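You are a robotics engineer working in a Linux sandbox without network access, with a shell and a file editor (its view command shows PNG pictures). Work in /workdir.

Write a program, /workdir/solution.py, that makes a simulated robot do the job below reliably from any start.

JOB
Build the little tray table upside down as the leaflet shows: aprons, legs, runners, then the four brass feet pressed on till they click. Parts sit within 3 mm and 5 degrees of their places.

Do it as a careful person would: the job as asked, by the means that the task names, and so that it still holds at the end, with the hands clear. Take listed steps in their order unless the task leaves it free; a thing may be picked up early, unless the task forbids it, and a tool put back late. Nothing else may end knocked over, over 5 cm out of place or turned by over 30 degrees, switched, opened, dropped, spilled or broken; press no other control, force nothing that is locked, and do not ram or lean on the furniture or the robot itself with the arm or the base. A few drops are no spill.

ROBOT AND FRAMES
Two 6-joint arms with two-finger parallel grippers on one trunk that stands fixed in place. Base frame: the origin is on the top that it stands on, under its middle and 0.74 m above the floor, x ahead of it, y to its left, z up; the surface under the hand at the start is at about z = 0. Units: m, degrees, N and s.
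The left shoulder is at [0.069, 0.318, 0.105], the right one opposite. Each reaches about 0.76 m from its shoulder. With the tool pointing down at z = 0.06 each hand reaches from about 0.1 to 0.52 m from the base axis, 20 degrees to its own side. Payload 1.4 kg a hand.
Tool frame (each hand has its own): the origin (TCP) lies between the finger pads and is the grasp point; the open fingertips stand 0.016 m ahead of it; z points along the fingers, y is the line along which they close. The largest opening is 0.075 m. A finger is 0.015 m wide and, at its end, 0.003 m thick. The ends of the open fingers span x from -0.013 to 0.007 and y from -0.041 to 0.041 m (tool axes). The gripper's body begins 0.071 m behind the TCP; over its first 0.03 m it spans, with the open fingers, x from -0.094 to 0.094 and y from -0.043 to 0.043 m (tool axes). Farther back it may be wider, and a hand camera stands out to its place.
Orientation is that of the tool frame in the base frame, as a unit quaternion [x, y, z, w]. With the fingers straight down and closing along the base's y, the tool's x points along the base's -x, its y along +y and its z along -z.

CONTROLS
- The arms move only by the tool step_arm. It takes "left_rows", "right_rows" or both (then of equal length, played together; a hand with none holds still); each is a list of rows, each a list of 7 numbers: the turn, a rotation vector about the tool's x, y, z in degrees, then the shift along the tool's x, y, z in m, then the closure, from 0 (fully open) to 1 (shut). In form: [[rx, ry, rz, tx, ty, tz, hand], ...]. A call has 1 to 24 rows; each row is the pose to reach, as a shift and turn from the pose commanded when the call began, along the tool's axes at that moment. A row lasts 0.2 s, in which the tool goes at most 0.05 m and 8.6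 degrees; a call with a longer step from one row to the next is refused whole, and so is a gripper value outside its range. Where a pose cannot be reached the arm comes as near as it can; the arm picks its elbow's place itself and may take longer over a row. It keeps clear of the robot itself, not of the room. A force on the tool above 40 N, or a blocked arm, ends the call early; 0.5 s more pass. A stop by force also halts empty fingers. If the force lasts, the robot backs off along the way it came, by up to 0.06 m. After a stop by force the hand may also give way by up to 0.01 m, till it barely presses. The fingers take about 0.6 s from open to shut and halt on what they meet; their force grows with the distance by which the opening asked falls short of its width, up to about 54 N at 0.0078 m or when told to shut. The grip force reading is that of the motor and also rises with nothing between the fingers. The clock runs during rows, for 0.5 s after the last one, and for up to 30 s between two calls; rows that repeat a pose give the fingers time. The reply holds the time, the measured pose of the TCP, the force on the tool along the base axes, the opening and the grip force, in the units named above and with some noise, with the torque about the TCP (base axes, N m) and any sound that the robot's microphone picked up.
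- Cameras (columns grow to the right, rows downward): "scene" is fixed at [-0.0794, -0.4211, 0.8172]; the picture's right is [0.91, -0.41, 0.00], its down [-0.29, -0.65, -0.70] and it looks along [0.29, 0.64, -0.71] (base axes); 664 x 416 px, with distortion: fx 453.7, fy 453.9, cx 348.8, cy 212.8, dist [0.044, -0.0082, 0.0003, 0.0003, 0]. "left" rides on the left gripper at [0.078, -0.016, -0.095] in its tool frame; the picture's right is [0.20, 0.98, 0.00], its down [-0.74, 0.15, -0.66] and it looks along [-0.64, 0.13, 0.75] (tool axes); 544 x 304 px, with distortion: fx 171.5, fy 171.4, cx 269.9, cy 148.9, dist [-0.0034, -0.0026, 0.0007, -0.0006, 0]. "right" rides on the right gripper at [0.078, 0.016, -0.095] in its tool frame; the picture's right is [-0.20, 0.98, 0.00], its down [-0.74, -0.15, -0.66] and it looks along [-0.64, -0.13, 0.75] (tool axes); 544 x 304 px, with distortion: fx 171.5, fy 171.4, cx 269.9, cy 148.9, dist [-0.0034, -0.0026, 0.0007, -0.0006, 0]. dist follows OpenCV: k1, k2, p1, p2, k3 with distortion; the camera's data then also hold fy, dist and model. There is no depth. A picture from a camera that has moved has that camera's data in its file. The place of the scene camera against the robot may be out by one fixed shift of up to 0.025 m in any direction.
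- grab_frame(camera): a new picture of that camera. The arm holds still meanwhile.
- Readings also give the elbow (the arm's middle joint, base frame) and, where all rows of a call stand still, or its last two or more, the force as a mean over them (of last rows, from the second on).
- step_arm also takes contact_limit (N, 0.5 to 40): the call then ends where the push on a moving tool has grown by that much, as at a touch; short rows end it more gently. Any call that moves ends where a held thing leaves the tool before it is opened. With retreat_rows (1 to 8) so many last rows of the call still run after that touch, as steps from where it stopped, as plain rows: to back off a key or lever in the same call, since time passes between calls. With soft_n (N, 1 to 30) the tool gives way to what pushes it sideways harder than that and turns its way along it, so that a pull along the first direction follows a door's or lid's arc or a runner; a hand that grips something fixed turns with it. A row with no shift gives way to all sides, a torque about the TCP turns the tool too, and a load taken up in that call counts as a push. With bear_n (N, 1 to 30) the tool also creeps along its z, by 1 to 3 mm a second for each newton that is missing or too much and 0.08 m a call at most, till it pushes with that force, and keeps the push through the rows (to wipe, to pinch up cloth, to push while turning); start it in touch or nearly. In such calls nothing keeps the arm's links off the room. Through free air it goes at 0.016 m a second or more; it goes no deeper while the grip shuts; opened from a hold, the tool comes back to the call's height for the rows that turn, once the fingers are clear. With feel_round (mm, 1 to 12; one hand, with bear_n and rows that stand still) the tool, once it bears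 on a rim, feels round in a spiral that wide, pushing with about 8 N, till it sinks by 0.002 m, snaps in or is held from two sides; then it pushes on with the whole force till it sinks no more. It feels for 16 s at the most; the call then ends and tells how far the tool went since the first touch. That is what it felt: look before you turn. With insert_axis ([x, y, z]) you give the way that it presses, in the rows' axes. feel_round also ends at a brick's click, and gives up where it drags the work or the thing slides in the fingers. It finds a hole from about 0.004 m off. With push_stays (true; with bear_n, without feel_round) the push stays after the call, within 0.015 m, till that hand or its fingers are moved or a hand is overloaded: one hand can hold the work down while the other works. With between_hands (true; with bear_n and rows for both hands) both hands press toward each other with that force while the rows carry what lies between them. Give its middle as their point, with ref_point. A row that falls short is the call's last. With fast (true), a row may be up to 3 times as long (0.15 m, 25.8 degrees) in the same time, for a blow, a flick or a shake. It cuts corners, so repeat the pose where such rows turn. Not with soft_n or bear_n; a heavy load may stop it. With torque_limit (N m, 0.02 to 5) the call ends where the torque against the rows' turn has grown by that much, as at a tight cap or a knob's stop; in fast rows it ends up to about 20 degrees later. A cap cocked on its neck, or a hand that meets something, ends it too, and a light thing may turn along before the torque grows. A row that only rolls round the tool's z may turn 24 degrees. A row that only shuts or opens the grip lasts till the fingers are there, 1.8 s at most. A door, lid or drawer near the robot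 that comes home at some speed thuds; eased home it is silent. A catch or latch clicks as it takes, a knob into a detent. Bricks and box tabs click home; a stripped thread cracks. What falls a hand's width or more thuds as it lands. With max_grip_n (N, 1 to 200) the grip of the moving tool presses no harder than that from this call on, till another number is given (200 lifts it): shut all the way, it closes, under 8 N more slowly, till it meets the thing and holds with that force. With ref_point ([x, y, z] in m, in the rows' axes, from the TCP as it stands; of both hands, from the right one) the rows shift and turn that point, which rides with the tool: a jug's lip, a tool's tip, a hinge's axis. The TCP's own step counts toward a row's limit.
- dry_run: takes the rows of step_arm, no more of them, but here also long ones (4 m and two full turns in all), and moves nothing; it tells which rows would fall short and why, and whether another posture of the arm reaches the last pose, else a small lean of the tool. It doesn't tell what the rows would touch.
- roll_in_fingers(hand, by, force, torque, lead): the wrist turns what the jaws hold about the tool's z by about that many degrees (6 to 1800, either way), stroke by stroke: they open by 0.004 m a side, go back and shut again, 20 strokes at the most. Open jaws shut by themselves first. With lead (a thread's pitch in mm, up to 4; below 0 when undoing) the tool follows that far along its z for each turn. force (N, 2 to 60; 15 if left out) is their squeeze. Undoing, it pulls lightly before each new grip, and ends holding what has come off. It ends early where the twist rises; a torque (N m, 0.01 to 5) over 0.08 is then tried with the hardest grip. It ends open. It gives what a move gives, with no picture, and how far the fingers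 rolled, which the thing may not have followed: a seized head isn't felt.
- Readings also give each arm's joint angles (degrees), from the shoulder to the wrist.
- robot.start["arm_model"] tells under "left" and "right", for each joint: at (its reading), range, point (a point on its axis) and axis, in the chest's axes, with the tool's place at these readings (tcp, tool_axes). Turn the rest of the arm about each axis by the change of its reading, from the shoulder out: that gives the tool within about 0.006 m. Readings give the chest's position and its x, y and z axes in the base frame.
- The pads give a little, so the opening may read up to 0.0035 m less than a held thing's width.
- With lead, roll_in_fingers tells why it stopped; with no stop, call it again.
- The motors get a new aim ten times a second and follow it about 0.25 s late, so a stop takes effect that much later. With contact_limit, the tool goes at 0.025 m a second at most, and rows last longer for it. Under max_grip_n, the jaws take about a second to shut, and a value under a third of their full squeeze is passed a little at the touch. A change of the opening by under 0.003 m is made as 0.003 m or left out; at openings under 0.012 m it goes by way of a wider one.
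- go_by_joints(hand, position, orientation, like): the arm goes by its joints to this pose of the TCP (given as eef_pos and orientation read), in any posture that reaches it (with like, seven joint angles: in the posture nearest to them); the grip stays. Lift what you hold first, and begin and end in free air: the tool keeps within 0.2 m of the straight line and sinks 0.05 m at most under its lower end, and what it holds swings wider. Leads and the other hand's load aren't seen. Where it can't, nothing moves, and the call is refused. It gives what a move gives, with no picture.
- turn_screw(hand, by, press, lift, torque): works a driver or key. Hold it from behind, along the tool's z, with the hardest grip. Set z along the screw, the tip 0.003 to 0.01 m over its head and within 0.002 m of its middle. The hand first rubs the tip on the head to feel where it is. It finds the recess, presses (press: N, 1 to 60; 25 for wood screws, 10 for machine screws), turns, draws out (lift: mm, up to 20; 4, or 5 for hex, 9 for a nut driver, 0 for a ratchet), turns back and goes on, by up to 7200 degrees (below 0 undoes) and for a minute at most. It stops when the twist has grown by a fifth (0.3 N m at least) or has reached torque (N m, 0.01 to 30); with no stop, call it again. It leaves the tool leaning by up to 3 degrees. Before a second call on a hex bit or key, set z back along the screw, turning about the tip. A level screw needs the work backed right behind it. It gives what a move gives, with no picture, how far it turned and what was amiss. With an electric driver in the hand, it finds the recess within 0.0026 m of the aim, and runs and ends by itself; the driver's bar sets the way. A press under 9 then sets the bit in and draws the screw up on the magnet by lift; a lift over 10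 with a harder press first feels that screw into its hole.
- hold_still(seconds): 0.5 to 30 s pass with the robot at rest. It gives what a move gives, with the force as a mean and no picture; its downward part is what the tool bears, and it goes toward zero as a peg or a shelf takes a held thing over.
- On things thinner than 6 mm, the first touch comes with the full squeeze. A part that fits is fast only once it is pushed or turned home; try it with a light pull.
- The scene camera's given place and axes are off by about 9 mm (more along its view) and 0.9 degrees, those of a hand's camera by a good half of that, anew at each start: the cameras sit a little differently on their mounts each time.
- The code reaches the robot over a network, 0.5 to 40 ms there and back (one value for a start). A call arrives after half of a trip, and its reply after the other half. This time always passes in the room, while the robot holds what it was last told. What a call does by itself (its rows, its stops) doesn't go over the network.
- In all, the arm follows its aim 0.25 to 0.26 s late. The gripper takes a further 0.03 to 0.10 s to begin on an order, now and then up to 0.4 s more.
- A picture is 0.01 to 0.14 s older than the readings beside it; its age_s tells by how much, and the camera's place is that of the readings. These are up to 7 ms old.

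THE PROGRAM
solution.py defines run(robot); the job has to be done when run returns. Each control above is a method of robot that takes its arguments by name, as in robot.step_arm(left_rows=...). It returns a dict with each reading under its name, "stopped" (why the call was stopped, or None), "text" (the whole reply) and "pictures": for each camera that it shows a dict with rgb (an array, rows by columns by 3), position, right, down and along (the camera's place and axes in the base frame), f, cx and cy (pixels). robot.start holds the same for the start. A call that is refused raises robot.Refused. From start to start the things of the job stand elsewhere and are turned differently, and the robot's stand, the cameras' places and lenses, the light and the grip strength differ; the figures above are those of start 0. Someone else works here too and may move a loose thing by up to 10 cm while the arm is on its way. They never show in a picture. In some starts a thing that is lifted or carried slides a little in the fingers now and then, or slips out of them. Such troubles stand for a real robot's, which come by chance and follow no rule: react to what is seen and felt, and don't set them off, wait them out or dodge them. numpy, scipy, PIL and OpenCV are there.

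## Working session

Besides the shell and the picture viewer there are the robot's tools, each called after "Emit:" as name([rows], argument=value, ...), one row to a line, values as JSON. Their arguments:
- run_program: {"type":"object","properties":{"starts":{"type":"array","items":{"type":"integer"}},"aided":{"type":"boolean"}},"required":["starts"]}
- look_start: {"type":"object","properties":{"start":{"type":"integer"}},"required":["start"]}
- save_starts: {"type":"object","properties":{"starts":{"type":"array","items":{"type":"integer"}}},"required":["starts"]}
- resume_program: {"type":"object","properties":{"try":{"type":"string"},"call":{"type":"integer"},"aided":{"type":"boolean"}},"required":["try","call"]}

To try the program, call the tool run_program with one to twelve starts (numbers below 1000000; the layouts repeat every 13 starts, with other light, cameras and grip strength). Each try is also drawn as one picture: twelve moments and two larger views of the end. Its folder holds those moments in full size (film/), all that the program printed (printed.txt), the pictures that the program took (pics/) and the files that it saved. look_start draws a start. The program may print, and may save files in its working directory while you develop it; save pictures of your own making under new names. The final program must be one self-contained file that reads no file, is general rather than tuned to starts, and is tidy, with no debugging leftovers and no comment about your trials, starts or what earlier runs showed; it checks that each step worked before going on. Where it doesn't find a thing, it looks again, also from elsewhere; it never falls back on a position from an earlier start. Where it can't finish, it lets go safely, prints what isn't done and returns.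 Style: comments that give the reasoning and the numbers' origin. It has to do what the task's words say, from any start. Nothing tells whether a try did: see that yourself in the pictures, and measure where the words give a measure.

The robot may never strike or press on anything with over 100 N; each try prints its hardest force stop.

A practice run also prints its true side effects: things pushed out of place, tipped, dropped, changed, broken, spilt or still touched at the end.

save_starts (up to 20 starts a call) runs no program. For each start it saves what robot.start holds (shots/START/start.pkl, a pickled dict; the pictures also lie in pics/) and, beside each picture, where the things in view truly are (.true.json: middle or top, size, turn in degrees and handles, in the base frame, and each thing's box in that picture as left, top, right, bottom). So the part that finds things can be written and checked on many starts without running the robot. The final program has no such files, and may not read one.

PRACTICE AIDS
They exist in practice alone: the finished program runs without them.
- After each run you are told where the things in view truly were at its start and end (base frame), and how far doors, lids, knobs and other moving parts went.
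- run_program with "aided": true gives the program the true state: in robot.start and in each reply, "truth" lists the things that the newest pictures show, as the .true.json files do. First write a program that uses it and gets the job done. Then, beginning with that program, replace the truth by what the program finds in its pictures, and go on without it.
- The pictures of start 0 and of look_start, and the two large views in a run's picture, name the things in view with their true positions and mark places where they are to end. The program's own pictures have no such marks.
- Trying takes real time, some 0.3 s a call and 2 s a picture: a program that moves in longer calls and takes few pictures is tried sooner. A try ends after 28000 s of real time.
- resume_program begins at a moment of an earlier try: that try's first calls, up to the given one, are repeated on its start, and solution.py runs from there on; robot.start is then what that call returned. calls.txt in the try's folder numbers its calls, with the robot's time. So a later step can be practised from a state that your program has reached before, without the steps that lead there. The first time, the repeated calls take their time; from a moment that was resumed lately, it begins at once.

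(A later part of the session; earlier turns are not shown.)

```bash
cd /workdir; cat src/h_work.py
```

```text
# ------------------------------------------------------------------------------------- the job

NUDGE = spread((0, 0, 3), (3, 3, 0))                # a part on the bench that isn't quite where it was seen
TOP_NUDGE = spread((0, 0, 1), (2, 2, 0))
SLIDE = spread((0, 2.5, 0), (1.5, 0, 3))            # a part in the pads: mostly down, and about the line of closing
LEAN = spread((0.25, 0.25, 0), (0.2, 0.2, 0))       # a leg has play in its pocket: about 0.5 mm at the peg
HOVER, BACK_OFF = 0.003, 0.04
TALLEST = 0.125                                     # a leg on its rail; the hands stay above it while they search

# Rings of viewpoints round each arm's base: radii to try, the tool's tilt and spin, and the swings.
INNER_RINGS = (((0.17,), 12, 30, range(75, -76, -50)), ((0.29,), 16, 30, range(-62, 76, 33)))
OUTER_RING = (((0.4, 0.36, 0.32), 8, 85, range(-45, 56, 25)),)


class Lost(Trouble):
    """A thing isn't where it was."""


class Job:
    def __init__(self, robot):
        self.robot, self.rng, self.kinds = robot, np.random.default_rng(0), kinds()
        self.arms = [Arm(robot, side) for side in SIDES]
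        self.arms[0].other, self.arms[1].other = self.arms[::-1]
        self.scene, self.top = Scene(self.arms), None
        self.surveys = self.setbacks = 0
        self.stale, self.regrasp = True, False      # whether a new survey is due, and a new grasp
        self.release = FULL_WIDTH                   # the opening that lets the held part go
        self.failures = np.zeros((0, 4, 4))         # poses of the tool at which a step has failed

    # What is where

    @property
    def held(self):
        return self.arms[0].held or self.arms[1].held

    def parts(self, shape, parent):
        return [thing for thing in self.scene.things if thing.shape is shape and thing.parent is parent]

    def kind_of(self, part):
        return next(kind for kind in self.kinds if kind.shape is part.shape)

    def free_places(self, kind):
        taken = [part.local[:3, 3] for part in self.parts(kind.shape, self.top)] if self.top else []
        return [place for place in kind.places if all(norm(place[:3, 3] - spot) > 0.02 for spot in taken)]

    def obstacles(self, *skip):
        """The bench, the pole and the arms' feet, and all things but these."""
        boxes = [(shift(z=-1), (2, 2, 1)), (shift(), (0.025, 0.025, 1)), (shift(), (0.05, 0.05, 0.08))]
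        boxes += [(arm.base() @ shift(z=-0.05), (0.04, 0.04, 0.07)) for arm in self.arms]
        return boxes + [box for thing in self.scene.things if thing not in skip for box in thing.boxes()]

    def inland(self, poses):
        """How far poses surely are from the bench's edge: all is bench between the things that stand on it."""
        stands = [arm.base() for arm in self.arms] + [shift()]
        for thing in self.scene.things:
            if thing.shape.deck:
                stands += [thing.pose @ shift(*corner) for corner in grid((1, -1), (1, -1)) * thing.shape.deck[:2]]
        hull = cv2.convexHull(np.float32(stands)[:, :2, 3].copy())
        return np.array([cv2.pointPolygonTest(hull, tuple(pose[:2, 3]), True) for pose in poses])

    def surroundings(self, arm, floor):
        """What a travelling arm keeps away from: also the other arm, and all below the floor's height."""
        return Boxes(arm.other.bulk(arm.other.q) + self.obstacles(arm.held) + [(shift(), (2, 2, floor))])

    # Getting about

    def travel(self, arm, aim, floor=0.04):
        """Go round everything to a joint aim; the usual floor clears the trays' rims and racks."""
        arm.resync()
        arm.lag, arm.lag_looks = np.zeros(6), 0
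        arm.glide(arm.route(aim, self.surroundings(arm, floor), self.rng))

    def travel_to_first(self, arm, aims, floor=0.04):
        """Go to the first of these joint aims that is in range and well clear.  Tells whether there was one."""
        aims = np.array(aims)
        gaps = clearance(self.surroundings(arm, floor), arm.balls(aims)).min(0)
        usable = aims[(arm.slacks(aims).min(-1) > -0.5 * DEG) & (gaps > 0.015)]
        if len(usable):
            self.travel(arm, usable[0], floor)
        return len(usable) > 0

    def park(self, arm):
        aim = np.array([90 * SIDES[arm.side], -5, 80, 80, 0, 0]) * DEG
        if np.abs(arm.aim - aim).max() > 2 * DEG:
            self.travel(arm, aim, floor=0.075)

    def rise(self, arm, height):
        """Straight up, as far as that is in range without leaning, then on up."""
        goal, path = shift(z=height) @ arm.pose, straight(arm.pose, shift(z=height) @ arm.pose, 10)
        upright = path[np.cumprod(arm.room(path) > -DEG) > 0]
        if 0 < len(upright) < len(path):
            arm.go(upright[-1])
        arm.go(goal if len(upright) == len(path) else arm.leaning(goal))

    # Looking

    def view(self, arm):
        view = View(self.robot.grab_frame(camera=arm.side)["pictures"][arm.side], arm, arm.width)
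        arm.q = view.q
        return view

    def look(self, arm, measure_held=False, may_slide=True):
        """Take a picture and measure the top in it, and whether the held part has slid.

        The held part always looks the same, so measuring it again and again would only pile up
        the errors of its model.
        """
        view = self.view(arm)
        view.mask_gripper()
        self.scene.begin(view)
        view.top_fit = self.scene.observe(view, self.top, TOP_NUDGE, quality=0.45)
        if arm.held:
            into = adjoint(inv(arm.held.local) @ self.pads(arm))
            fit = self.scene.observe(view, arm.held, into @ SLIDE @ into.T if may_slide else None, only_moves=not measure_held)
            note("SLID", fit.change * SC, fit.quality) if fit.good and np.any(fit.extra) else None
        return view

    def pads(self, arm):
        """The tool frame, turned about the line of closing till its z runs along the held part's."""
        x, _, z, _ = arm.held.local[:, Z]
        return turn(Y, np.arctan2(x, z))

    def look_from_aside(self, arm, part, tool):
        """Look from behind this pose of the tool and turned aside, which shows what a view along the part hides."""
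        middle, aims = shift(*part.pose[:3, 3]), []
        for back in (0.06, 0.09, 0.13):
            both = [middle @ turn(Z, angle * DEG) @ inv(middle) @ tool @ shift(z=-back) for angle in (45, -45)]
            aims += sorted((arm.joints_for(arm.leaning(pose)) for pose in both), key=lambda aim: abs(aim[5]))
        self.travel_to_first(arm, aims)
        return self.look(arm)

    def check(self, view, part, move=NUDGE):
        """Measure a part in a view.  Raises Lost if its edges and its colour together are too faint.

        Their sum, as reckoned here, is over 1.5 where a part is and under 0.9 where it was.
        """
        fit = self.scene.observe(view, part, part.own(move), quality=0.3)
        tint, area = tint_cover(view, part)
        note("check", part.shape.name, fit.points, fit.quality, fit.good, tint / (area + 1), area)
        if area > 60 and tint / area / SEARCHES[part.shape].least_share + 2 * fit.good * fit.quality < 1:
            raise Lost(f"a {part.shape.name} isn't where it was")
        return fit

    # Finding everything

    def wake(self):
        """Get both hands up, and measure how each camera sits by the look of its open fingers."""
        for arm in self.arms:
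            self.rise(arm, 0.05)
            arm.glide([arm.raised(arm.q[0])])
            self.travel(arm, arm.raised(SIDES[arm.side] * 70 * DEG), TALLEST)
            self.scene.observe(self.view(arm), Thing(fingers_shape(FULL_WIDTH), np.eye(4), arm))

    def look_round(self, rings):
        """Views from rings round both arms; each survey after the first takes them from other places."""
        views = []
        self.surveys += rings is INNER_RINGS
        for arm in self.arms:
            side, sign = SIDES[arm.side], -(-1) ** self.surveys * (1 if rings is INNER_RINGS else -1)
            self.park(arm.other)
            if not arm.held:
                arm.grip(SHUT)          # shut fingers hide less
            for radii, tilt, spin, swings in rings:
                for swing in np.array(swings) + self.rng.uniform(-15, 15) * (self.surveys > 1):
                    ring = arm_base(arm.side) @ turn(Z, side * swing * DEG) @ shift(radii, 0, 0.135 if arm.held else 0.075)
                    aims, sign = solve(arm.base(), ring @ tool_pose(0, tilt * DEG)), -sign
                    aims[:, 3] = np.minimum(aims[:, 3], HIGHEST[3] - 2 * DEG)
                    aims[:, 4:] = sign * side * np.array([8, -spin]) * DEG
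                    if self.travel_to_first(arm, aims, TALLEST):
                        views.append(self.view(arm))
                        views[-1].mask_gripper()
                        if arm.held:
                            views[-1].open[silhouette(views[-1], arm.held.boxes())] = 0
            self.park(arm)
            if arm.bench_colour is None:
                arm.bench_colour = bench_colour([view for view in views if view.arm is arm])
        return views

    def look_closely(self, spot):
        """Views of a spot from four sides, as low and as near as the nearer arm can get."""
        arm, views = min(self.arms, key=lambda arm: norm((arm.base() - spot)[:3, 3])), []
        x, y, _ = (spot - arm.base())[:3, 3]
        back, tilt, aside = grid((0.05, 0.075, 0.1, 0.14), (15, 0, -15), (0, 15, -15)).T
        arm.grip(FULL_WIDTH)
        for heading in np.arctan2(y, x) + np.array([-100, -35, 35, 100]) * DEG:
            tools = shift(*spot[:3, 3]) @ tool_pose(heading + aside * DEG, tilt * DEG) @ shift(z=-back)
            if self.travel_to_first(arm, [arm.joints_for(arm.leaning(tool)) for tool in tools]):
                views.append(self.view(arm))
                views[-1].mask_gripper()
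        self.park(arm)
        return views

    def find_top(self, survey):
        """Find the top anew.  If it has been moved, what is already set in it moves along."""
        def measure_at(pose):
            if pose is not old:
                self.top.local = min(pose, pose @ turn(Z, np.pi), key=lambda T: norm(twist(inv(old) @ T)[:3]))
            self.scene.filter.loosen(self.top, TOP_NUDGE if pose is old else SEARCHES[TOP].cov)
            return survey.measure(self.top)

        def quality_at(pose):
            with self.scene.tentatively():
                return measure_at(pose) + 0.1 * (pose is old)

        if self.top is None:
            self.top, = survey.find({TOP: 1}) or [None]
            if self.top is None:
                raise Lost("the top is nowhere to be seen")
        else:
            old = self.top.local
            with self.scene.tentatively():
                self.top.local = shift(z=-1)        # out of the way of the search
                poses = survey.likely(TOP, 1)
            measure_at(max([old, *poses], key=quality_at))

    def take_stock(self):
        """Look the whole bench over and find all that is loose on it afresh."""
        def lacking(kind):
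            return len(kind.places) - sum(thing.shape is kind.shape for thing in self.scene.things)

        survey = Survey(self.scene, self.look_round(INNER_RINGS))
        hints = [thing for thing in self.scene.things if thing.parent is None and thing is not self.top]
        for thing in hints:
            self.scene.remove(thing)
        self.find_top(survey)
        survey.find({LEAFLET: 1, BASKET: 1}, hints)
        survey.views += self.look_round(OUTER_RING)         # this one comes near the leaflet
        survey.find({LEG_TRAY: 1, APRON_TRAY: 1}, hints)
        # A part that slipped from the fingers over its place may have fallen in.
        kind = self.next_kind()
        hints += [Thing(kind.shape, self.top.pose @ place) for place in self.free_places(kind) if self.setbacks]
        # Glare hides colours, so a fitted part counts as knocked out only if it turns up elsewhere.
        faint = [part for part in self.scene.things if part.parent is self.top and part.shape is not FOOT
                 and np.divide(*survey.cover(part)) < 0.15]
        for tint in PART_TINTS:
            survey.find({kind.shape: lacking(kind) + sum(part.shape is kind.shape for part in faint)
                         for kind in self.kinds if kind.shape.tint == tint},
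                        hints, self.look_closely if self.surveys > 1 else None)
        for part in faint:
            if lacking(self.kind_of(part)) < 0:
                self.scene.remove(part)
        survey.square_up([leg for leg in self.parts(LEG, None) if leg.pose[Z, 3] < 0.008])
        for kind in self.kinds:
            for part in self.parts(kind.shape, None):
                if kind.shape is not FOOT and self.seat(kind, part) is not None:
                    self.scene.attach(part, self.top)
        self.stale = False

    # Choosing the next move

    def next_kind(self):
        """The first of the leaflet's steps that isn't done."""
        return next((kind for kind in self.kinds if self.free_places(kind)), None)

    def choose(self, kind):
        """The easiest move for a part of this kind that the robot accepts."""
        loose = [self.held] if self.held else self.parts(kind.shape, None)
        if not loose:
            self.setbacks += 1      # a search in vain counts double
            raise Lost(f"no {kind.shape.name} is in sight")
        # First comes a foot that stands on a peg without having clicked, then what has fallen and may be in the way.
        for parts in ([part for part in loose if self.seat(kind, part) is not None],
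                      [part for part in loose if part.fallen], loose):
            while parts and (move := cheapest(self.moves(kind, parts))).cost < np.inf:
                if all(step.arm.accepts(tool) for step in (move, move.follow) if step for tool in step.tools):
                    return move
        raise Trouble(f"no {kind.shape.name} can be brought to its place")

    def effort(self, arm, tools, widths, skip=None, lift=0.022, also=()):
        """The strain at these tool poses.  What has failed isn't soon tried again within 1 cm and 20 degrees."""
        apart = np.abs((tools[..., None, :3, :] - self.failures[:, :3]) / (0.3, 0.3, 0.3, 0.01)).max((-1, -2))
        return strain(arm, tools, lift, widths, Boxes([*also, *self.obstacles(skip, self.held)])) + 4 * (apart < 1).sum(-1) ** 3

    def moves(self, kind, parts):
        """Moves into the table and, if those are hard, moves that lead to a new grasp."""
        def taking(arm, pose, skip=None):
            return self.effort(arm, pose @ kind.grasps, kind.openings, skip) + kind.dislike

        def putting(arm, pose, grasps, lift=0.022):
            if grasps is kind.grasps:
                return self.effort(arm, pose @ grasps, kind.openings, lift=lift) + kind.dislike
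            return self.effort(arm, pose @ grasps, self.release, lift=lift)

        def into_table(arm, grasps):
            return [(place, putting(arm, self.top.pose @ place, grasps, kind.entry + HOVER)) for place in self.free_places(kind)]
< truncated lines 286-466 >
...   self.regrasp = abs(move.grasp[Z, Y]) > 0.1 or move.grasp[Z, Z] > -np.cos(32 * DEG)
        self.release = max(move.opening, move.thickness + kind.openings[0] - kind.thickness)
        self.rise(arm, 0.04)
        self.look(arm, measure_held=True, may_slide=part.shape is not FOOT)

    def close_on(self, move):
        """The pads centre the part and square it up; a round one keeps its turn."""
        arm, part, grasp, giver = move.arm, move.part, move.grasp, move.part.parent
        self.scene.attach(part, arm)        # from the first touch on it goes along with the hand
        arm.held = part
        arm.grip(0)
        if abs(arm.width - move.thickness + 0.001) > 0.003:     # the pads give by about 1 mm
            self.let_go(arm, move.opening, giver)
            raise Lost(f"the fingers missed a {part.shape.name}")
        pads, kept = self.pads(arm), np.diag([0, 1, part.shape in (LEG, FOOT), 1, 0, 1])
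        into = adjoint(inv(part.local) @ pads)
        part.local = pads @ delta(kept @ twist(inv(pads) @ part.local @ grasp @ pads)) @ inv(grasp @ pads)
        self.scene.attach(part, arm, into @ kept @ np.linalg.inv(into),
                          into @ spread((0.4, 0.15, 0.45), (0.3, 0.4, 0.3)) @ into.T)

    def hand_over(self, kind, move):
        """Hold the part upright in the air, where the other hand picks it like any other."""
        arm, part = move.arm, move.part
        self.travel(arm, arm.joints_for(move.goal @ inv(part.local)))
        arm.play(arm.settling(arm.aim))
        self.scene.filter.loosen(part, spread(1, 1))
        self.pick(kind, move.follow)

    # Putting in

    def offset(self, part, place):
        """The part's pose as seen from its place."""
        return inv(self.top.pose @ place) @ part.pose

    def corner_offsets(self, kind, part, place):
        return carry(self.offset(part, place), kind.corners) - kind.corners

    def seat(self, kind, part):
        """The free place at which a part sits within what the job allows, if there is one."""
        for place, like in itertools.product(self.free_places(kind), kind.turns):
            corners = self.corner_offsets(kind, part, place @ like)
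            change = twist(self.offset(part, place @ like))
            # A foot stands up to 3 mm higher till it is pressed.
            if norm(change[:3]) < 8 * DEG and norm(change[3:5]) < 0.003 and np.abs(corners[:, Z]).max() < 0.0045:
                return place
        return None

    def over(self, arm, place, height):
        return self.top.pose @ place @ shift(z=height) @ inv(arm.held.local)

    def sight_place(self, arm, kind, place, **how):
        """Look at a place.  Gives it as it truly is: for runners and feet, moved along with the legs' pegs."""
        view = self.look(arm, **how)
        if view.top_fit.points > 40 and view.top_fit.quality < 0.28:      # in glare 0.45, at a wrong place under 0.2
            raise Lost("the top isn't where it was")
        leans = []
        for leg in self.parts(LEG, self.top) if kind.shape in (RUNNER, FOOT) else ():
            if (np.abs((inv(place) @ leg.local)[:2, 3]) < kind.corners[0, :2]).all():
                self.scene.filter.loosen(leg, LEAN)
                self.scene.observe(view, leg, 16 * LEAN)
                peg = (leg.local @ shift(z=LEG_HEIGHT))[:2, 3]
                leans.append(np.clip(peg - np.sign(peg) * (LEG_X, LEG_Y), -0.004, 0.004))
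                note("peg", leans[-1] / MM)
        return shift(*np.mean(leans or [(0, 0)], 0)) @ place

    def shake_through(self, arm, kind, place, heights, sway=0.0):
        """Go through these heights with a shake, swaying and twisting by so much.  Gives the height reached."""
        k = np.arange(len(heights))
        sways = shift(sway * np.cos(k), sway * np.sin(k)) @ turn(Z, sway / kind.corners[0, X] * np.sin(0.7 * k))
        aims = np.array([arm.joints_for(self.over(arm, place @ T, height)) for T, height in zip(sways, heights)])
        aims += arm.shake(aims[0]) * 1.5 * (-1.0) ** k[:, None]
        arm.play(np.vstack([aims, arm.joints_for(self.over(arm, place, heights[-1]))]))
        note("lowered", twist(self.offset(arm.held, place)) * SC)
        return self.offset(arm.held, place)[Z, 3]

    def work_in(self, arm, kind, goal):
        """Line the held part up by sight and ease it down.  Gives the place as it was last seen.

        If it sticks, it is tried on a widening spiral, and turned either way by its play.
        """
        part, foot = arm.held, kind.shape is FOOT
        self.travel(arm, arm.joints_for(arm.leaning(self.over(arm, goal, kind.entry + 0.025))))
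        # Little of a held foot shows, and that mirrors all round it: only if it sticks is a slide believed.
        place = self.sight_place(arm, kind, goal, measure_held=kind.shape.tint == LIGHT_WOOD, may_slide=not foot)
        level = kind.entry
        for attempt, play in enumerate((0, 0, 1, -1, 0, 1, -1, 2, -2, 0)):
            radius, may_slide = 0.0009 * np.sqrt(max(attempt - 1, 0)), not foot or attempt > 1
            aside = (shift(radius * np.cos(2.4 * attempt), radius * np.sin(2.4 * attempt))
                     @ turn(Z, play * 0.0006 / kind.corners[0, X]))
            for _ in range(3):
                arm.go(self.over(arm, place @ aside, level + HOVER), settle=True)
                place = self.sight_place(arm, kind, goal, may_slide=may_slide)
                arm.learn_lag()
                note("seen", attempt, twist(self.offset(part, place @ aside)) * SC)
                if norm(self.corner_offsets(kind, part, place @ aside)[:, :2]).max() < 0.0012:
                    break
            heights = np.linspace(level + HOVER, level - 0.005, 12)
            if self.shake_through(arm, kind, place @ aside, heights, 0.0007 * (attempt > 0)) < level - 0.002:
                self.shake_through(arm, kind, place, np.linspace(level - 0.005, 0 if foot else -0.004, 6 + int(level / 0.003)))
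            self.look(arm, may_slide=may_slide)
            corners = self.corner_offsets(kind, part, place)
            height, astray = corners[:, Z].max(), norm(corners[:, :2].mean(0))
            note("down", twist(self.offset(part, place)) * SC, height / MM)
            # A foot stands up to 2.5 mm high on its peg, and over 5 mm on the peg's edge.
            if height < (0.004 if foot else 0.0035) and astray < 0.0025 + 0.0003 * attempt:
                return place
            level = GROOVE_DEPTH if kind.shape is LEG and height < 0.02 else kind.entry
            self.shake_through(arm, kind, place, np.linspace(min(height, level), level + HOVER, 6))
        raise Trouble(f"a {kind.shape.name} won't go in")

    def insert(self, kind, move):
        arm, part = move.arm, move.part
        arm.snapped = False
        place = self.work_in(arm, kind, move.goal)
        if kind.shape is FOOT:
            # Once pressed it may stick fast enough to lift the leg, so it is let go whatever happens.
            self.press_home(arm, part, place, self.over(arm, place, -0.001))
            self.let_go(arm, self.release)
        else:
            self.let_go(arm, self.release)
            self.check(self.look_from_aside(arm, part, move.tools[-1]), part, spread(2, 3))
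            note("released", twist(self.offset(part, place)) * SC, self.seat(kind, part) is not None)
        self.tick_off(arm, kind, part, place)

    def touch(self, arm, part, grasp):
        """Set the shut fingertips on a part, or beside it."""
        arm.grip(SHUT)
        self.approach(arm, part, grasp, 0.015)
        arm.go(part.pose @ grasp, 0.002, settle=True)

    def press_foot(self, kind, move):
        """A foot that stands on its peg but hasn't clicked is pressed home with the fingertips."""
        arm, part, place = move.arm, move.part, self.seat(kind, move.part)
        grasp = shift(z=FOOT_HEIGHT - (move.grasp @ shift(z=FINGERTIP))[Z, 3]) @ move.grasp
        arm.snapped = False
        self.touch(arm, part, grasp)
        self.press_home(arm, part, place, part.pose @ grasp)
        arm.glide([arm.q])
        self.rise(arm, 0.03)
        self.tick_off(arm, kind, part, place)

    def shove(self, _, move):
        """The soft arm trails its aim, so that goes 8 mm farther.  On top of the part, it presses with 6 N."""
        arm, part, way = move.arm, move.part, (move.goal - move.part.pose)[:3, 3]
        self.touch(arm, part, move.grasp)
        tools = shift(*np.outer(way + 0.008 * unit(way), np.linspace(0, 1, 20))) @ part.pose @ move.grasp
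        tips = (tools @ shift(z=FINGERTIP))[:, :3, 3]
        newtons = 6 * (norm(tips[0, :2] - (part.pose @ part.shape.middle)[:2, 3]) < 0.004)
        aims = np.array([arm.pressing(tool, tip, newtons) for tool, tip in zip(tools, tips)])
        arm.ease_to(aims[0])
        arm.play(aims)
        note("shoved", newtons, (arm.pose - tools[0])[:3, 3] / MM, way / MM, arm.reply[arm.side + "_ft_force"])
        arm.glide([arm.q])
        self.rise(arm, 0.03)
        self.lose_sight_of(part)

    def lose_sight_of(self, part):
        """A part that has been tipped over or shoved must be found again."""
        self.scene.remove(part)
        self.setbacks += 1
        self.stale = True

    def press_home(self, arm, part, place, tool):
        """Press a foot ever harder till it clicks; that takes 12 to 26 N, and the robot stops at 40.

        The legs stand loose and tip over at 1 cm, so the aim is moved against any lean.
        """
        point, aside = (self.top.pose @ place)[:3, 3], np.zeros(2)
        for newtons in (10, 14, 18, 22, 26, 30, 33):
            with contextlib.suppress(Trouble):
                arm.ease_to(arm.pressing(shift(*aside) @ tool, point, newtons))
            lean = (carry(arm.pose @ inv(tool), point[None])[0] - point)[:2]
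            note("press", newtons, lean / MM, (arm.pose - tool)[Z, 3] / MM, arm.reply[arm.side + "_ft_force"], arm.snapped)
            if arm.snapped or norm(lean) > 0.005:
                break
            aside -= 0.7 * lean

    def tick_off(self, arm, kind, part, place):
        """Count a part as fitted if it is seen to be seated or, for a foot, was heard to click."""
        if not (arm.snapped if kind.shape is FOOT else self.seat(kind, part) is not None):
            raise Trouble(f"a {kind.shape.name} isn't seated")
        self.scene.attach(part, self.top)
        if kind.shape is FOOT:
            part.local = place
        self.setbacks = 0

    def put_down(self, _, move):
        """A part that has slid in the fingers lands early.  After a setback, 2 cm of that are put up with."""
        arm, part = move.arm, move.part
        self.travel(arm, arm.joints_for(arm.leaning(shift(z=0.04) @ move.goal @ inv(part.local))))
        self.look(arm, may_slide=part.shape is not FOOT)
        for height, stride in ((0.006, 0.005), (-0.003, 0.002)):
            arm.go(shift(z=height) @ move.goal @ inv(part.local), stride, settle=height < 0)
            note("put", twist(inv(move.goal) @ part.pose) * SC)
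            early = (part.pose - move.goal)[Z, 3] - max(height, 0)
            if early > (0.02 if self.setbacks else 0.006):
                raise Trouble("something is in the way on the bench")
        self.let_go(arm, self.release)
        if early > 0.003 or move.goal[Z, Z] < np.cos(2 * DEG):
            self.lose_sight_of(part)

    def let_go(self, arm, opening, keeper=None):
        """Take the push off, open, and rise."""
        part, arm.held, self.regrasp = arm.held, None, self.regrasp and bool(keeper)
        self.scene.attach(part, keeper, cov=spread(0.7, 0.7))
        arm.glide([arm.q])
        arm.grip(opening)
        self.rise(arm, 0.065 if part.shape is LEG else 0.03)

    # The whole of it

    def recover(self, trouble):
        """Get the hands clear.  What is still held gets a new grasp, unless it is the top that was missed."""
        self.stale = True
        for arm in sorted(self.arms, key=lambda arm: bool(arm.held)):
            if arm.held and arm.width < 0.004:
                self.scene.remove(arm.held)
                arm.held = None
            if arm.pose[Z, 3] < 0.2:
                self.rise(arm, 0.05)
        self.regrasp = bool(self.held) and (self.regrasp or not isinstance(trouble, Lost))
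        if self.held and not self.regrasp:
            self.find_top(Survey(self.scene, self.look_round(INNER_RINGS)))

    def step(self, kind):
        move = self.choose(kind)
        note("MOVE", kind.shape.name, move.arm.side, "held" if move.arm.held else "", move.part.pose[:3, 3] / MM, "" if move.goal is None else move.goal[:3, 3] / MM, "final" if move.final else "hand over" if move.follow else "", move.cost, twist(inv(tool_pose(0, 0)) @ move.grasp) * SC, (move.opening or 0) / MM)
        if self.held:
            action = self.insert if move.final else self.hand_over if move.follow else self.put_down
        elif move.opening is None:
            action = self.shove
        else:
            action = self.pick if self.seat(kind, move.part) is None else self.press_foot
        try:
            self.park(move.arm.other)
            action(kind, move)
        except Trouble:
            self.failures = np.concatenate([self.failures, move.tools[:1]])
            raise

    def build(self):
        """Work till the table stands, or till nine setbacks have passed without a part going in."""
        self.wake()
        trouble = None
        for _ in range(100):        # about 30 moves are needed
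            try:
                if trouble:
                    self.recover(trouble)
                trouble = None
                if self.next_kind() is None or self.setbacks >= 9:
                    return
                if self.stale and not self.held:
                    self.take_stock()
                else:
                    self.step(self.next_kind())
            except (Trouble, self.robot.Refused) as error:
                print("Setback:", error)
                note("SETBACK", error)
                trouble = error
                self.setbacks += 1

    def set_aside(self, arm):
        self.regrasp = True
        self.park(arm.other)
        moves = self.moves(self.kind_of(arm.held), [arm.held])
        self.put_down(None, cheapest(move for move in moves if not (move.final or move.follow)))

    def finish(self):
        """Take the hands away, empty, and tell what isn't done."""
        for arm in self.arms:
            with contextlib.suppress(Trouble, self.robot.Refused):
                if arm.pose[Z, 3] < 0.2:
                    self.rise(arm, 0.05)
                if arm.held:
                    self.set_aside(arm)
                self.park(arm)
        missing = [f"{len(self.free_places(kind))} x {kind.shape.name}" for kind in self.kinds if self.free_places(kind)]
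        print("Not fitted: " + ", ".join(missing) if missing else "The table is built.")


def run(robot):
    job = Job(robot)
    job.build()
    job.finish()
```

```bash
cd /workdir; sed -n 270,470p src/h_work.py
```

```text
        """The strain at these tool poses.  What has failed isn't soon tried again within 1 cm and 20 degrees."""
        apart = np.abs((tools[..., None, :3, :] - self.failures[:, :3]) / (0.3, 0.3, 0.3, 0.01)).max((-1, -2))
        return strain(arm, tools, lift, widths, Boxes([*also, *self.obstacles(skip, self.held)])) + 4 * (apart < 1).sum(-1) ** 3

    def moves(self, kind, parts):
        """Moves into the table and, if those are hard, moves that lead to a new grasp."""
        def taking(arm, pose, skip=None):
            return self.effort(arm, pose @ kind.grasps, kind.openings, skip) + kind.dislike

        def putting(arm, pose, grasps, lift=0.022):
            if grasps is kind.grasps:
                return self.effort(arm, pose @ grasps, kind.openings, lift=lift) + kind.dislike
            return self.effort(arm, pose @ grasps, self.release, lift=lift)

        def into_table(arm, grasps):
            return [(place, putting(arm, self.top.pose @ place, grasps, kind.entry + HOVER)) for place in self.free_places(kind)]

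        def best(puts, top=None):
            for (arm, part), take in takes.items():
                for goal, put in puts[arm]:
                    k = (take.min(0) + put.min(0)).argmin()
                    first, last = take[:, k].argmin(), put[:, k].argmin()
                    cost = take[first, k] + put[last, k] + 50 * (self.regrasp and top is not None)
                    yield Move(cost, arm, part, grasps[first, k], kind.openings[k], kind.thickness,
                               goal @ kind.turns[last] @ inv(kind.turns[first]), top)

        if self.held:
            grasps, takes = kind.turns[:, None] @ inv(self.held.local), {(self.held.parent, self.held): np.zeros((1, 1))}
        else:
            grasps, takes = kind.grasps, {(arm, part): taking(arm, part.pose, part) for arm in self.arms for part in parts}
        arms = {arm for arm, _ in takes}
        moves = list(best({arm: into_table(arm, grasps) for arm in arms}, self.top))
        if cheapest(moves).cost > 8:
            # For each arm and grasp, the least that it costs to bring a part home with it.
            home = {arm: np.min([put for _, put in into_table(arm, kind.grasps)], (0, 1)) for arm in self.arms}
            stops = {arm: [] for arm in arms}
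            for spot in self.spots(kind):
                onward = min((taking(arm, spot) + home[arm]).min() for arm in self.arms)
                for arm in arms:
                    stops[arm].append((spot, putting(arm, spot, grasps) + onward + 2))
            moves += best(stops)
            if self.held and cheapest(moves).cost > 40:
                moves += [*self.handovers(kind, home[self.held.parent.other]), *self.landings()]
        for part in [] if self.held else parts:
            if part.fallen or cheapest(moves).cost == np.inf:
                moves += self.rescues(part)
            if cheapest(moves).cost == np.inf:
                moves += self.shoves(part)
        return moves

    def rescues(self, part):
        """Ways to take up a fallen part; how to stand it up is planned once it is held."""
        for arm, (grasps, openings, dislike, thickness) in itertools.product(self.arms, fallen_grasps(part)):
            if len(grasps):
                costs = self.effort(arm, part.pose @ grasps, openings, part) + dislike + 10
                yield Move(costs.min(), arm, part, grasps[costs.argmin()], openings[costs.argmin()], thickness)

    def shoves(self, part):
        """Ways to get a part that can't be pinched into the open: pushed from behind or, less surely, drawn by its top."""
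        core, middle = carry(part.pose, shape_balls(part.shape)[:, :3]), (part.pose @ part.shape.middle)[:3, 3]
        walls = Boxes([(pose, half) for pose, half in self.obstacles(part, *self.parts(FOOT, None))
                       if pose[Z, 3] + np.abs(pose[Z, :3]) @ half > core[:, Z].min()])
        heading, tilt, lean = grid(range(0, 360, 15), range(-30, 31, 15), range(-24, 25, 12)).T * DEG
        slants = (shift(z=TIP_HALF * np.abs(np.sin(tilt))) @ turn(Z, heading) @ turn(X, lean)
                  @ tool_pose(0, tilt) @ shift(z=-FINGERTIP))
        along = np.arctan2(*np.linalg.svd(core[:, :2] - middle[:2])[2][0, ::-1])
        # The fingertips go behind the middle or the highest edge, or on top: height, side, gap and cost.
        low, high = middle[Z] - 0.0015, core[:, Z].max() + 0.002
        for angle, length in grid(along + np.arange(0, 360, 30) * DEG, (0.03, 0.055, 0.085)):
            ahead, steps = np.array([np.cos(angle), np.sin(angle), 0]), np.linspace(0, length, 19)
            way = shift(*np.outer(ahead, steps))
            gaps = walls.distance(carry(way, core)).min(0)
            if (gaps < np.minimum(gaps[0], 0.006) - 0.07 * steps[:, None]).any():   # a wall met so flatly guides it
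                continue
            goal = way[-1] @ part.pose
            with self.scene.tentatively():
                part.local = self.lying(part.shape, goal)
                onward = min([100] + [move.cost for move in self.rescues(part)]) + length / 0.02
            touches = (low, -ahead, 0.01, 0), (high, -ahead, 0.01, 5), (low, UP, 0, 30)
            for arm, (height, side, gap, doubt) in itertools.product(self.arms, touches):
                ray = np.r_[middle[:2], height] + np.outer(np.arange(-0.0015, 0.12, 0.0005), side)
                apart = Boxes(part.boxes()).distance(ray).min(0)
                tools = shift(*ray[apart <= max(gap, apart.min())][-1]) @ slants
                costs = self.effort(arm, way[::9, None] @ tools, SHUT, part).mean(0) + 5 * np.hypot(tilt, lean)
                costs += self.effort(arm, tools, SHUT) if gap else 0
                yield Move(costs.min() + onward + doubt, arm, part, inv(part.pose) @ tools[costs.argmin()], None, None, goal)

    def lying(self, shape, pose):
        """The pose in which a part comes to lie when it has nothing to lean on."""
        axis, middle = np.abs(pose[Z, :3]).argmax(), pose @ shape.middle
        lean = np.cross(pose[:3, axis], UP) * np.sign(pose[Z, axis])
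        spot = shift(*middle[:2, 3], self.scene.ground(middle) + shape.boxes[0][1][axis])
        return spot @ delta(np.r_[unit(lean) * np.arcsin(norm(lean)), 0, 0, 0]) @ shift(*-middle[:3, 3]) @ pose

    def handovers(self, kind, home):
        """Ways to hold the part in the air, upright or nearly, for the other hand.

        A foot has no room for two hands, and an apron that is held askew isn't held well enough.
        """
        part, giver, taker = self.held, self.held.parent, self.held.parent.other
        x, y, z, heading, dip = grid(np.arange(0.15, 0.46, 0.05), np.arange(-0.25, 0.26, 0.05), (0.06, 0.1, 0.14, 0.18),
                                     np.arange(0, 360, 15) * DEG, (0, 12 * DEG, 24 * DEG)).T
        ahead = inv(part.local)[:3, Z]
        goals = shift(x, y, z) @ turn(Z, heading) @ turn(Y, dip) @ turn(Z, -np.arctan2(ahead[Y], ahead[X]))
        tools = goals @ inv(part.local)
        room = np.min([giver.room(tools), giver.room(tools @ shift(z=-BACK_OFF)),
                       taker.room(lifted(goals[:, None] @ kind.grasps[:, len(TILTS) // 2], 0.03)).max(1)], 0)
        usable = (room > 4 * DEG) & (kind.shape is not FOOT and not 0.1 < abs(part.local[Y, Z]) < 0.99)
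        goals, tools = goals[usable], tools[usable]
        wide = [(pose, np.add(half, 0.012)) for pose, half in self.obstacles(part)] + [(shift(), (2, 2, 0.03))]
        costs = self.effort(giver, tools, self.release, lift=0, also=wide) + (z / 0.05 + dip / 0.15)[usable]
        costs[clearance(Boxes(self.obstacles(part)), placed(goals, shape_balls(part.shape))).min(0) < 0.025] = np.inf
        for k in [k for k in np.argsort(costs)[:30] if costs[k] < np.inf]:
            bulk = [(pose, np.add(half, 0.012)) for pose, half in giver.bulk(giver.joints_for(tools[k]))]
            take = self.effort(taker, goals[k] @ kind.grasps, kind.openings, lift=0.05, also=bulk) + kind.dislike + np.minimum(home, 15)
            at = np.unravel_index(take.argmin(), take.shape)
            follow = Move(0, taker, part, kind.grasps[at], kind.openings[at[1]], kind.thickness, goals[k])
            yield Move(costs[k] + take[at], giver, part, inv(part.local), None, None, goals[k], follow=follow)

    def landings(self):
        """Ways to put down a part that is held awkwardly, anywhere near its arm and with the hand at any slant.

        Upright is best.  Failing that, a foot is to tip toward standing, and other parts are to lie low.
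        """
        part, arm, others = self.held, self.held.parent, Boxes(self.obstacles(self.held)[1:])
        spots = shift(*grid(np.arange(0.1, 0.5, 0.04), np.arange(-0.6, 0.61, 0.04)).T)
        spots[:, Z, 3] = self.scene.ground(spots)
        free, out = others.distance(spots[:, :3, 3]).min(0), norm((spots - arm.base())[:, :2, 3])
        usable = (free > 0.025) & (out > 0.16) & (out < 0.42) & (self.inland(spots) > 0.03)
        spots, crowding = (spots[usable] @ turn(Z, np.arange(0, 360, 30) * DEG)[:, None]).reshape(-1, 4, 4), np.tile(0.1 / free[usable], 12)
        poses = turn(Y, np.arange(0, 360, 3) * DEG) @ inv(self.pads(arm)) @ part.local
        points = np.vstack([part.shape.sharp[:, 0], carry(inv(part.local), grid((-0.007, 0.007), (0,), (FINGERTIP + 0.002,)))])
        middles, tilts = (poses @ part.shape.middle)[:, :3, 3], np.arccos(poses[:, Z, Z].clip(-1, 1))
        heights = middles[:, Z] - carry(poses, points)[..., Z].min(1)
        poses = shift(*(UP * heights[:, None] - middles).T) @ poses
        dislikes = 10 + np.where(tilts < 2 * DEG, 0, np.maximum(tilts / DEG - 24, 3) / 3 if part.shape is FOOT else 30 + heights / 0.002)
        least = np.inf
        for k in np.argsort(dislikes):
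            if dislikes[k] < least - 2 and (poses[k] @ inv(part.local))[Z, Z] < -0.3:
                goals = spots @ poses[k]
                costs = self.effort(arm, goals @ inv(part.local), self.release) + dislikes[k] + crowding
                costs[clearance(others, placed(goals, shape_balls(part.shape))).min(0) < 0.005] = np.inf
                if part.shape is FOOT and tilts[k] > 45 * DEG:      # it will have to be taken again, from its closed end
                    again = spots @ tool_pose(0, np.sign(poses[k, X, Z]) * -33 * DEG) @ turn(Z, (0, np.pi))[:, None]
                    costs += 10 * (np.max([arm.room(again).max(0) for arm in self.arms], 0) < 5 * DEG)
                least = min(least, costs.min())
                yield Move(costs.min(), arm, part, inv(part.local), None, None, goals[costs.argmin()])

    def spots(self, kind, count=16):
        """Clear spots between the arms, on the bench or in a tray."""
        x, y, yaw = grid(np.arange(0.1, 0.4, 0.02), np.arange(-0.2, 0.21, 0.04), (0, 90 * DEG)).T
        poses = shift(x, y) @ turn(Z, yaw)
        poses[:, Z, 3] = self.scene.ground(poses)
        gaps = clearance(Boxes(self.obstacles(self.held)[1:]), placed(poses, shape_balls(kind.shape))).min(0)
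        order = np.argsort(np.hypot(x - 0.15, y) - 4 * np.minimum(gaps, 0.03))
        return poses[order][(gaps[order] > 0.01) & (poses[order, Z, 3] < TOP_HEIGHT)][:count]

    # Picking

    def approach(self, arm, part, grasp, height):
        """Measure a part from aside and from above, and line the tool up at that height over a grasp."""
        def over(height):
            return arm.leaning(lifted(part.pose @ grasp, height))

        self.scene.filter.loosen(part, part.own(spread((0, 0, 0.7), (2, 2, 1.5))))
        self.check(self.look_from_aside(arm, part, part.pose @ grasp), part)
        self.travel(arm, arm.joints_for(over(0.08 if part.shape is LEG and not part.fallen else 0.05)))
        for _ in range(3):
            arm.go(over(height), settle=True)
            self.check(self.look(arm), part)
            arm.learn_lag()
            miss = (arm.pose - over(height))[:2, 3]
            note("over part", miss / MM)
            if norm(miss) < 0.003:
                break

    def pick(self, kind, move):
        arm, part, giver = move.arm, move.part, move.part.parent
        arm.grip(move.opening)
        self.approach(arm, part, move.grasp, 0.032)
        for _ in range(2):
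            arm.go(part.pose @ move.grasp, settle=True)
            self.scene.observe(self.look(arm), part, part.own(NUDGE), quality=0.3)
            miss = (arm.pose - part.pose @ move.grasp)[:3, 3]
            note("at part", miss / MM)
            if miss[Z] > 0.004:
                raise Trouble(f"something is in the fingers' way at a {kind.shape.name}")
            arm.learn_lag()
            if norm(miss) < 0.0012:
                break
        self.close_on(move)
        if giver:
            giver.held = None
            giver.grip(self.release)
            giver.go(giver.pose @ shift(z=-BACK_OFF))
        # A hold from any other side than the usual one is only for moving the part.
        self.regrasp = abs(move.grasp[Z, Y]) > 0.1 or move.grasp[Z, Z] > -np.cos(32 * DEG)
        self.release = max(move.opening, move.thickness + kind.openings[0] - kind.thickness)
        self.rise(arm, 0.04)
        self.look(arm, measure_held=True, may_slide=part.shape is not FOOT)
```

```bash
cd /workdir; cat src/g_plan.py; cat dev/rs.py
```

```text
# ------------------------------------------------------------------------------------ planning

TILTS = np.arange(-25, 31, 5) * DEG     # forward, the camera sinks; backward, the fingers' backs do
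TIP_HALF = 0.006                        # half the width of a fingertip


class Kind:
    """How the parts of one shape are held and where they go.

    places are poses in the top's frame; entry is how far above its place a part first meets the
    work.  grasps holds tool poses in the part's frame, a row for each turn that leaves the part
    looking the same.  The best grasp is the first of offsets, which leaves the near end in sight,
    and the first of holds: the fingertips' height on the part and their gap to it while open (mm),
    their lean to the side (degrees), and what it costs to use that hold.
    """

    def __init__(self, shape, places, entry, thickness, holds, offsets=(0,), headings=(0,), turns=2):
        self.shape, self.places, self.entry, self.thickness = shape, places, entry, thickness
        half = shape.boxes[0][1]
        self.corners = grid((half[X], -half[X]), (half[Y], -half[Y]), (0,))
        self.turns = turn(Z, np.arange(turns) * 2 * np.pi / turns)
        hold, offset, heading, tilt = grid(range(len(holds)), offsets, np.multiply(headings, DEG), TILTS).T
        height, gap, lean, cost = (np.array(holds)[hold.astype(int)] * (MM, MM, DEG, 1)).T
        if shape is LEG:        # the pads' middle goes between the two beads of the shaft
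            grasps = shift(z=height + FINGERTIP) @ tool_pose(heading, tilt)
        else:                   # the lower corner of the fingertips stays at that height
            grasps = (shift(-offset, 0, height + TIP_HALF * np.abs(np.sin(tilt)))
                      @ turn(X, lean) @ tool_pose(heading, tilt) @ shift(z=-FINGERTIP))
        self.grasps, self.openings = self.turns[:, None] @ grasps, thickness + 2 * gap
        self.dislike = (((tilt + 5 * DEG) / (30 * DEG)) ** 2 + np.abs(offset - offsets[0]) / 0.02
                        + 0.7 * np.sin(heading) ** 2 + cost)


def kinds():
    """The leaflet's steps in their order."""
    floor, across = TOP_HEIGHT - GROOVE_DEPTH, turn(Z, np.pi / 2)
    sides, (x, y) = np.array([1, -1]), grid((LEG_X, -LEG_X), (LEG_Y, -LEG_Y)).T
    runner_level, peg = floor + LEG_SHOULDER, LEG_HEIGHT - LEG_SHOULDER
    # Aprons stand only 14 mm apart in the top, and the rack's ribs reach 10 mm up their sides.
    apron_holds = [(12.5, 4, 0, 0), (17, 4, 0, 5)]
    return [
        Kind(LONG_APRON, shift(0, sides * LEG_Y, floor), GROOVE_DEPTH, 0.008, apron_holds, (0.042, 0.06, 0.02)),
        Kind(SHORT_APRON, shift(sides * SHORT_APRON_X, 0, floor) @ across, GROOVE_DEPTH, 0.008, apron_holds,
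             (0, 0.02, 0.036, -0.02)),
        Kind(LEG, shift(x, y, floor), APRON_HEIGHT, 0.018, [(57.5, 6, 0, 0)], headings=range(0, 180, 15)),
        Kind(RUNNER, shift(sides * LEG_X, 0, runner_level) @ across, peg, 0.024,
             [(2, 6, 0, 0), (6, 3.5, 0, 3), (5.5, 6, 16, 9), (5.5, 6, -16, 9)], (0.016, 0.035, -0.01, 0.055, -0.035)),
        Kind(FOOT, shift(x, y, runner_level + RUNNER_HEIGHT), peg - RUNNER_HEIGHT, 0.018, [(2.5, 6, 0, 0), (3.5, 2.5, 0, 2.5)], turns=24)]


def strain(arm, tools, lift, widths, obstacles):
    """The cost of working at these tool poses and lift above them: endless if out of reach or blocked."""
    both = np.stack([tools, lifted(tools, lift)])
    room, cost = arm.room(both).min(0), np.full(tools.shape[:-2], np.inf)
    reached = np.argwhere(room > 0)
    for first in range(0, len(reached), 48):        # in lots, to spare memory
        lot = tuple(reached[first:first + 48].T)
        aims = solve(arm.base(), both[(slice(None), *lot)]) - arm.errors[arm.OFFSET]
        balls = arm.balls(aims, np.broadcast_to(widths, cost.shape)[lot], load=False)
        balls[..., 3] *= np.where(balls[..., 3] > 0.02, 1.2, 1)      # the bulk is less well known than the tips
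        gaps = clearance(obstacles.near(balls, 0.015), balls).min(1)
        tight = np.where(gaps > 0, 3 * np.exp(-np.abs(gaps) / 0.003) + 4 * np.exp(-np.abs(gaps) / 0.001), np.inf)
        cost[lot] = tight.sum(0) + 3 * np.exp(-room[lot] / (3 * DEG))
    return cost


def end_pinches(reaches, height, across):
    """Frames near both ends of a long part, z pointing outward, turned about that by across (degrees)."""
    end, reach, angle = grid((0, np.pi), reaches, np.multiply(across, DEG)).T
    return turn(Z, end) @ shift(reach, 0, height / 2) @ turn(Y, np.pi / 2) @ turn(Z, angle)


# Where fallen parts are pinched: frames whose y is the line of closing, the thickness there, and
# the cost of coming at various angles from the frame's z.  Aprons and runners are taken near an end,
# and legs by the block, to be handed over.  A leg that is taken aslant by the shaft can be stood up
# at once, and a foot comes the nearer to standing the more it is taken from its closed end.
# An apron that leans on something is held across its diagonal, 14 degrees off, just to be laid flat.
SQUARE_ON, ASKEW = ((0, 90, 130), (3, 0, 2)), ((0, 90, 130), (33, 30, 32))
ALL_ROUND = turn(Z, np.arange(0, 180, 15) * DEG)
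PINCHES = {
    LONG_APRON: [(end_pinches((0.075, 0.092), APRON_HEIGHT, [90]), APRON_HEIGHT, *SQUARE_ON),
                 (end_pinches((0.075, 0.092), APRON_HEIGHT, [76, 104]), APRON_HEIGHT, *ASKEW)],
    SHORT_APRON: [(end_pinches((0.051,), APRON_HEIGHT, [90]), APRON_HEIGHT, *SQUARE_ON),
                  (end_pinches((0.051,), APRON_HEIGHT, [76, 104]), APRON_HEIGHT, *ASKEW)],
    RUNNER: [(end_pinches((0.045, 0.08), RUNNER_HEIGHT, [90]), RUNNER_HEIGHT, *SQUARE_ON),
             (end_pinches((0.045, 0.08), RUNNER_HEIGHT, [0]), 0.024, *SQUARE_ON)],
    LEG: [(shift(z=0.0735) @ ALL_ROUND, 0.018, (55, 65, 90, 130), (0, 6, 30, 40)),
          (shift(z=0.02) @ turn(X, np.pi) @ ALL_ROUND[::6], 0.022, (0, 90, 130), (12, 6, 8))],
    FOOT: [(FOOT.middle @ ALL_ROUND, 0.018, (0, 55, 70, 85, 140, 150, 165, 180), (0, 3, 8, 25, 30, 36, 55, 55))]}


def fallen_grasps(part):
    """For each way to pinch a fallen part: the grasps from above, their openings and dislikes, and the thickness."""
    for frames, thickness, angles, costs in PINCHES[part.shape]:
        frame, heading, angle, depth, gap = grid(range(len(frames)), (0, np.pi), range(-180, 180, 5), (8, 5, 2.5, 1), (6, 3)).T
        grasps = frames[frame.astype(int)] @ tool_pose(heading, angle * DEG) @ shift(z=depth * MM - FINGERTIP)
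        _, roll, down, _ = (part.pose @ grasps)[:, Z].T
        dislike = np.interp(np.abs(angle), angles, costs) + 10 * np.exp(-depth / 3) + 6 - gap + 7 * (1 + down) + 10 * roll ** 2
        dislike += 20 * ramp(grasps[:, Z, X], 0.85, 1)      # the wrist hardly turns the camera to the top
        usable = (down < -0.5) & (np.abs(roll) < 0.75) & (np.abs(angle) <= angles[-1])
        yield grasps[usable], thickness + 2 * gap[usable] * MM, dislike[usable], thickness


class Move:
    """What an arm does next with a part: take it with a grasp, or bring it to a goal if it is held.

    The goal is a place in the top if the move is final.  Else it is a spot on the bench or, if
    there is a move of the other arm to follow on, in the air.
    """

    def __init__(self, cost, arm, part, grasp, opening, thickness, goal=None, top=None, follow=None):
        self.cost, self.arm, self.part, self.grasp = cost, arm, part, grasp
        self.opening, self.thickness, self.goal, self.follow = opening, thickness, goal, follow
        self.final, self.tools = top is not None, [] if part.parent else [part.pose @ grasp]
        if goal is not None:
            self.tools.append((top.pose if top else np.eye(4)) @ goal @ grasp)


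def cheapest(moves):
    return min(moves, key=lambda move: move.cost)
# a job restored at one of a run's surveys
from lib import *
import lib
from fake import Fake
ALL={s.name:s for s in SEARCHES}
NAMES={**KIND,'leg tray':LEG_TRAY,'apron tray':APRON_TRAY}
def states(run):
    out=[]
    for k,d in stream(f'../runs/{run}/states.pkl'):
        if k=='state':out.append([d])
        else:out[-1].append(d)
    return out
def restore(run,i,log=None):
    log=log or loadlog(run);st,*groups=states(run)[i]
    R=Fake(0);R.start=dict(log[0][2]);R.dry_run=lambda **k:dict(text='ok');R.go_by_joints=lambda **k:dict(R.start,stopped=None)
    J=Job(R);arms={a.side:a for a in J.arms};own=J.scene.filter.owners
    for a,d in zip(J.arms,st['arms']):vars(a).update(d);a.sent=a.aim
    for n,P,par in st['things']:J.scene.add(ALL[n],P,np.eye(6))
    for t,(n,P,par) in zip(own[2:],st['things']):
        t.parent=None if par is None else own[par]
        if par is not None and par<2:own[par].held=t
    J.scene.filter.cov=st['cov'];J.setbacks=st['setbacks'];J.top=(J.parts(TOP,None)+[None])[0]
    P=[(p,r.get('truth') or []) for n,k,r in log if n=='grab_frame' for c,p in r['pictures'].items() if c!='scene'];G=[];J.truth=[]
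    for g in groups:
        G.append([])
        for n,s,w in g:
            v=View(withrgb(P[n-1][0]),arms[s],w);v.mask_gripper();v.number=n;G[-1].append(v)
            J.truth+=[t for t in P[n-1][1] if not any(o['name']==t['name'] and norm(np.subtract(o['centre'],t['centre']))<.004 for o in J.truth)]
    for a in J.arms:
        if a.bench_colour is None:a.bench_colour=bench_colour([v for v in G[0] if v.arm is a])
        a.q=a.aim=a.sent=np.array([90*SIDES[a.side],-5,80,80,0,0])*DEG
    J.groups=G;it=iter(G);J.look_round=lambda rings:list(next(it,[]));J.views=[v for g in G for v in g]
    return J
def tofix(J):
    t=truepose([t for t in J.truth if t['name']=='tray table top'][0])
    if (inv(J.top.pose)@t)[0,0]<0:t=t@turn(Z,np.pi)
    return t@inv(J.top.pose)
def crops(J,c,n=4,size=.085,out=300,things=()):
    rows=[]
    def px(v,p):s=carry(inv(v.arm.camera(v.q)[0]),p[None]);return v.project(s)[0],s[0]
    ok=[v for v in J.views if px(v,c)[1][2]>.03 and v.shows(px(v,c)[0][None])[0]]
    for v in sorted(ok,key=lambda v:norm(px(v,c)[1]))[:n]:
        u,s=px(v,c);k=out/(2*size*171/s[2]);M=np.array([[k,0,out/2-k*u[0]],[0,k,out/2-k*u[1]]])
        im=cv2.warpAffine(np.clip(v.rgb,0,255).astype('u1'),M,(out,out),flags=cv2.INTER_CUBIC)
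        for t in things:
            o=Outline(v,t.shape,inv(v.arm.camera(v.q)[0])@t.pose,Boxes([]))
            for p in o.pixel:cv2.circle(im,tuple(((M@np.r_[p,1])*16).astype(int)),10,(0,255,0),-1,cv2.LINE_AA,4)
        cv2.putText(im,str(v.number),(3,16),0,.5,(255,255,0),1);rows.append(im)
    return rows+[np.zeros((out,out,3),'u1')]*(n-len(rows))
if __name__=='__main__':
    ims=[]
    for a in sys.argv[2:]:
        run,i=a.split(':');J=restore(run,int(i));F=inv(tofix(J))
        for t in J.truth:
            if sys.argv[1] in t['name'] and t['name'] in KIND and t.get('tilt',0)>10:
                print(t);ims+=crops(J,carry(F,np.array([t['centre']]))[0],6,.02 if 'brass' in t['name'] else .11 if 'long' in t['name'] else .085)
    sheet('../pics/a.png',ims,6)
```

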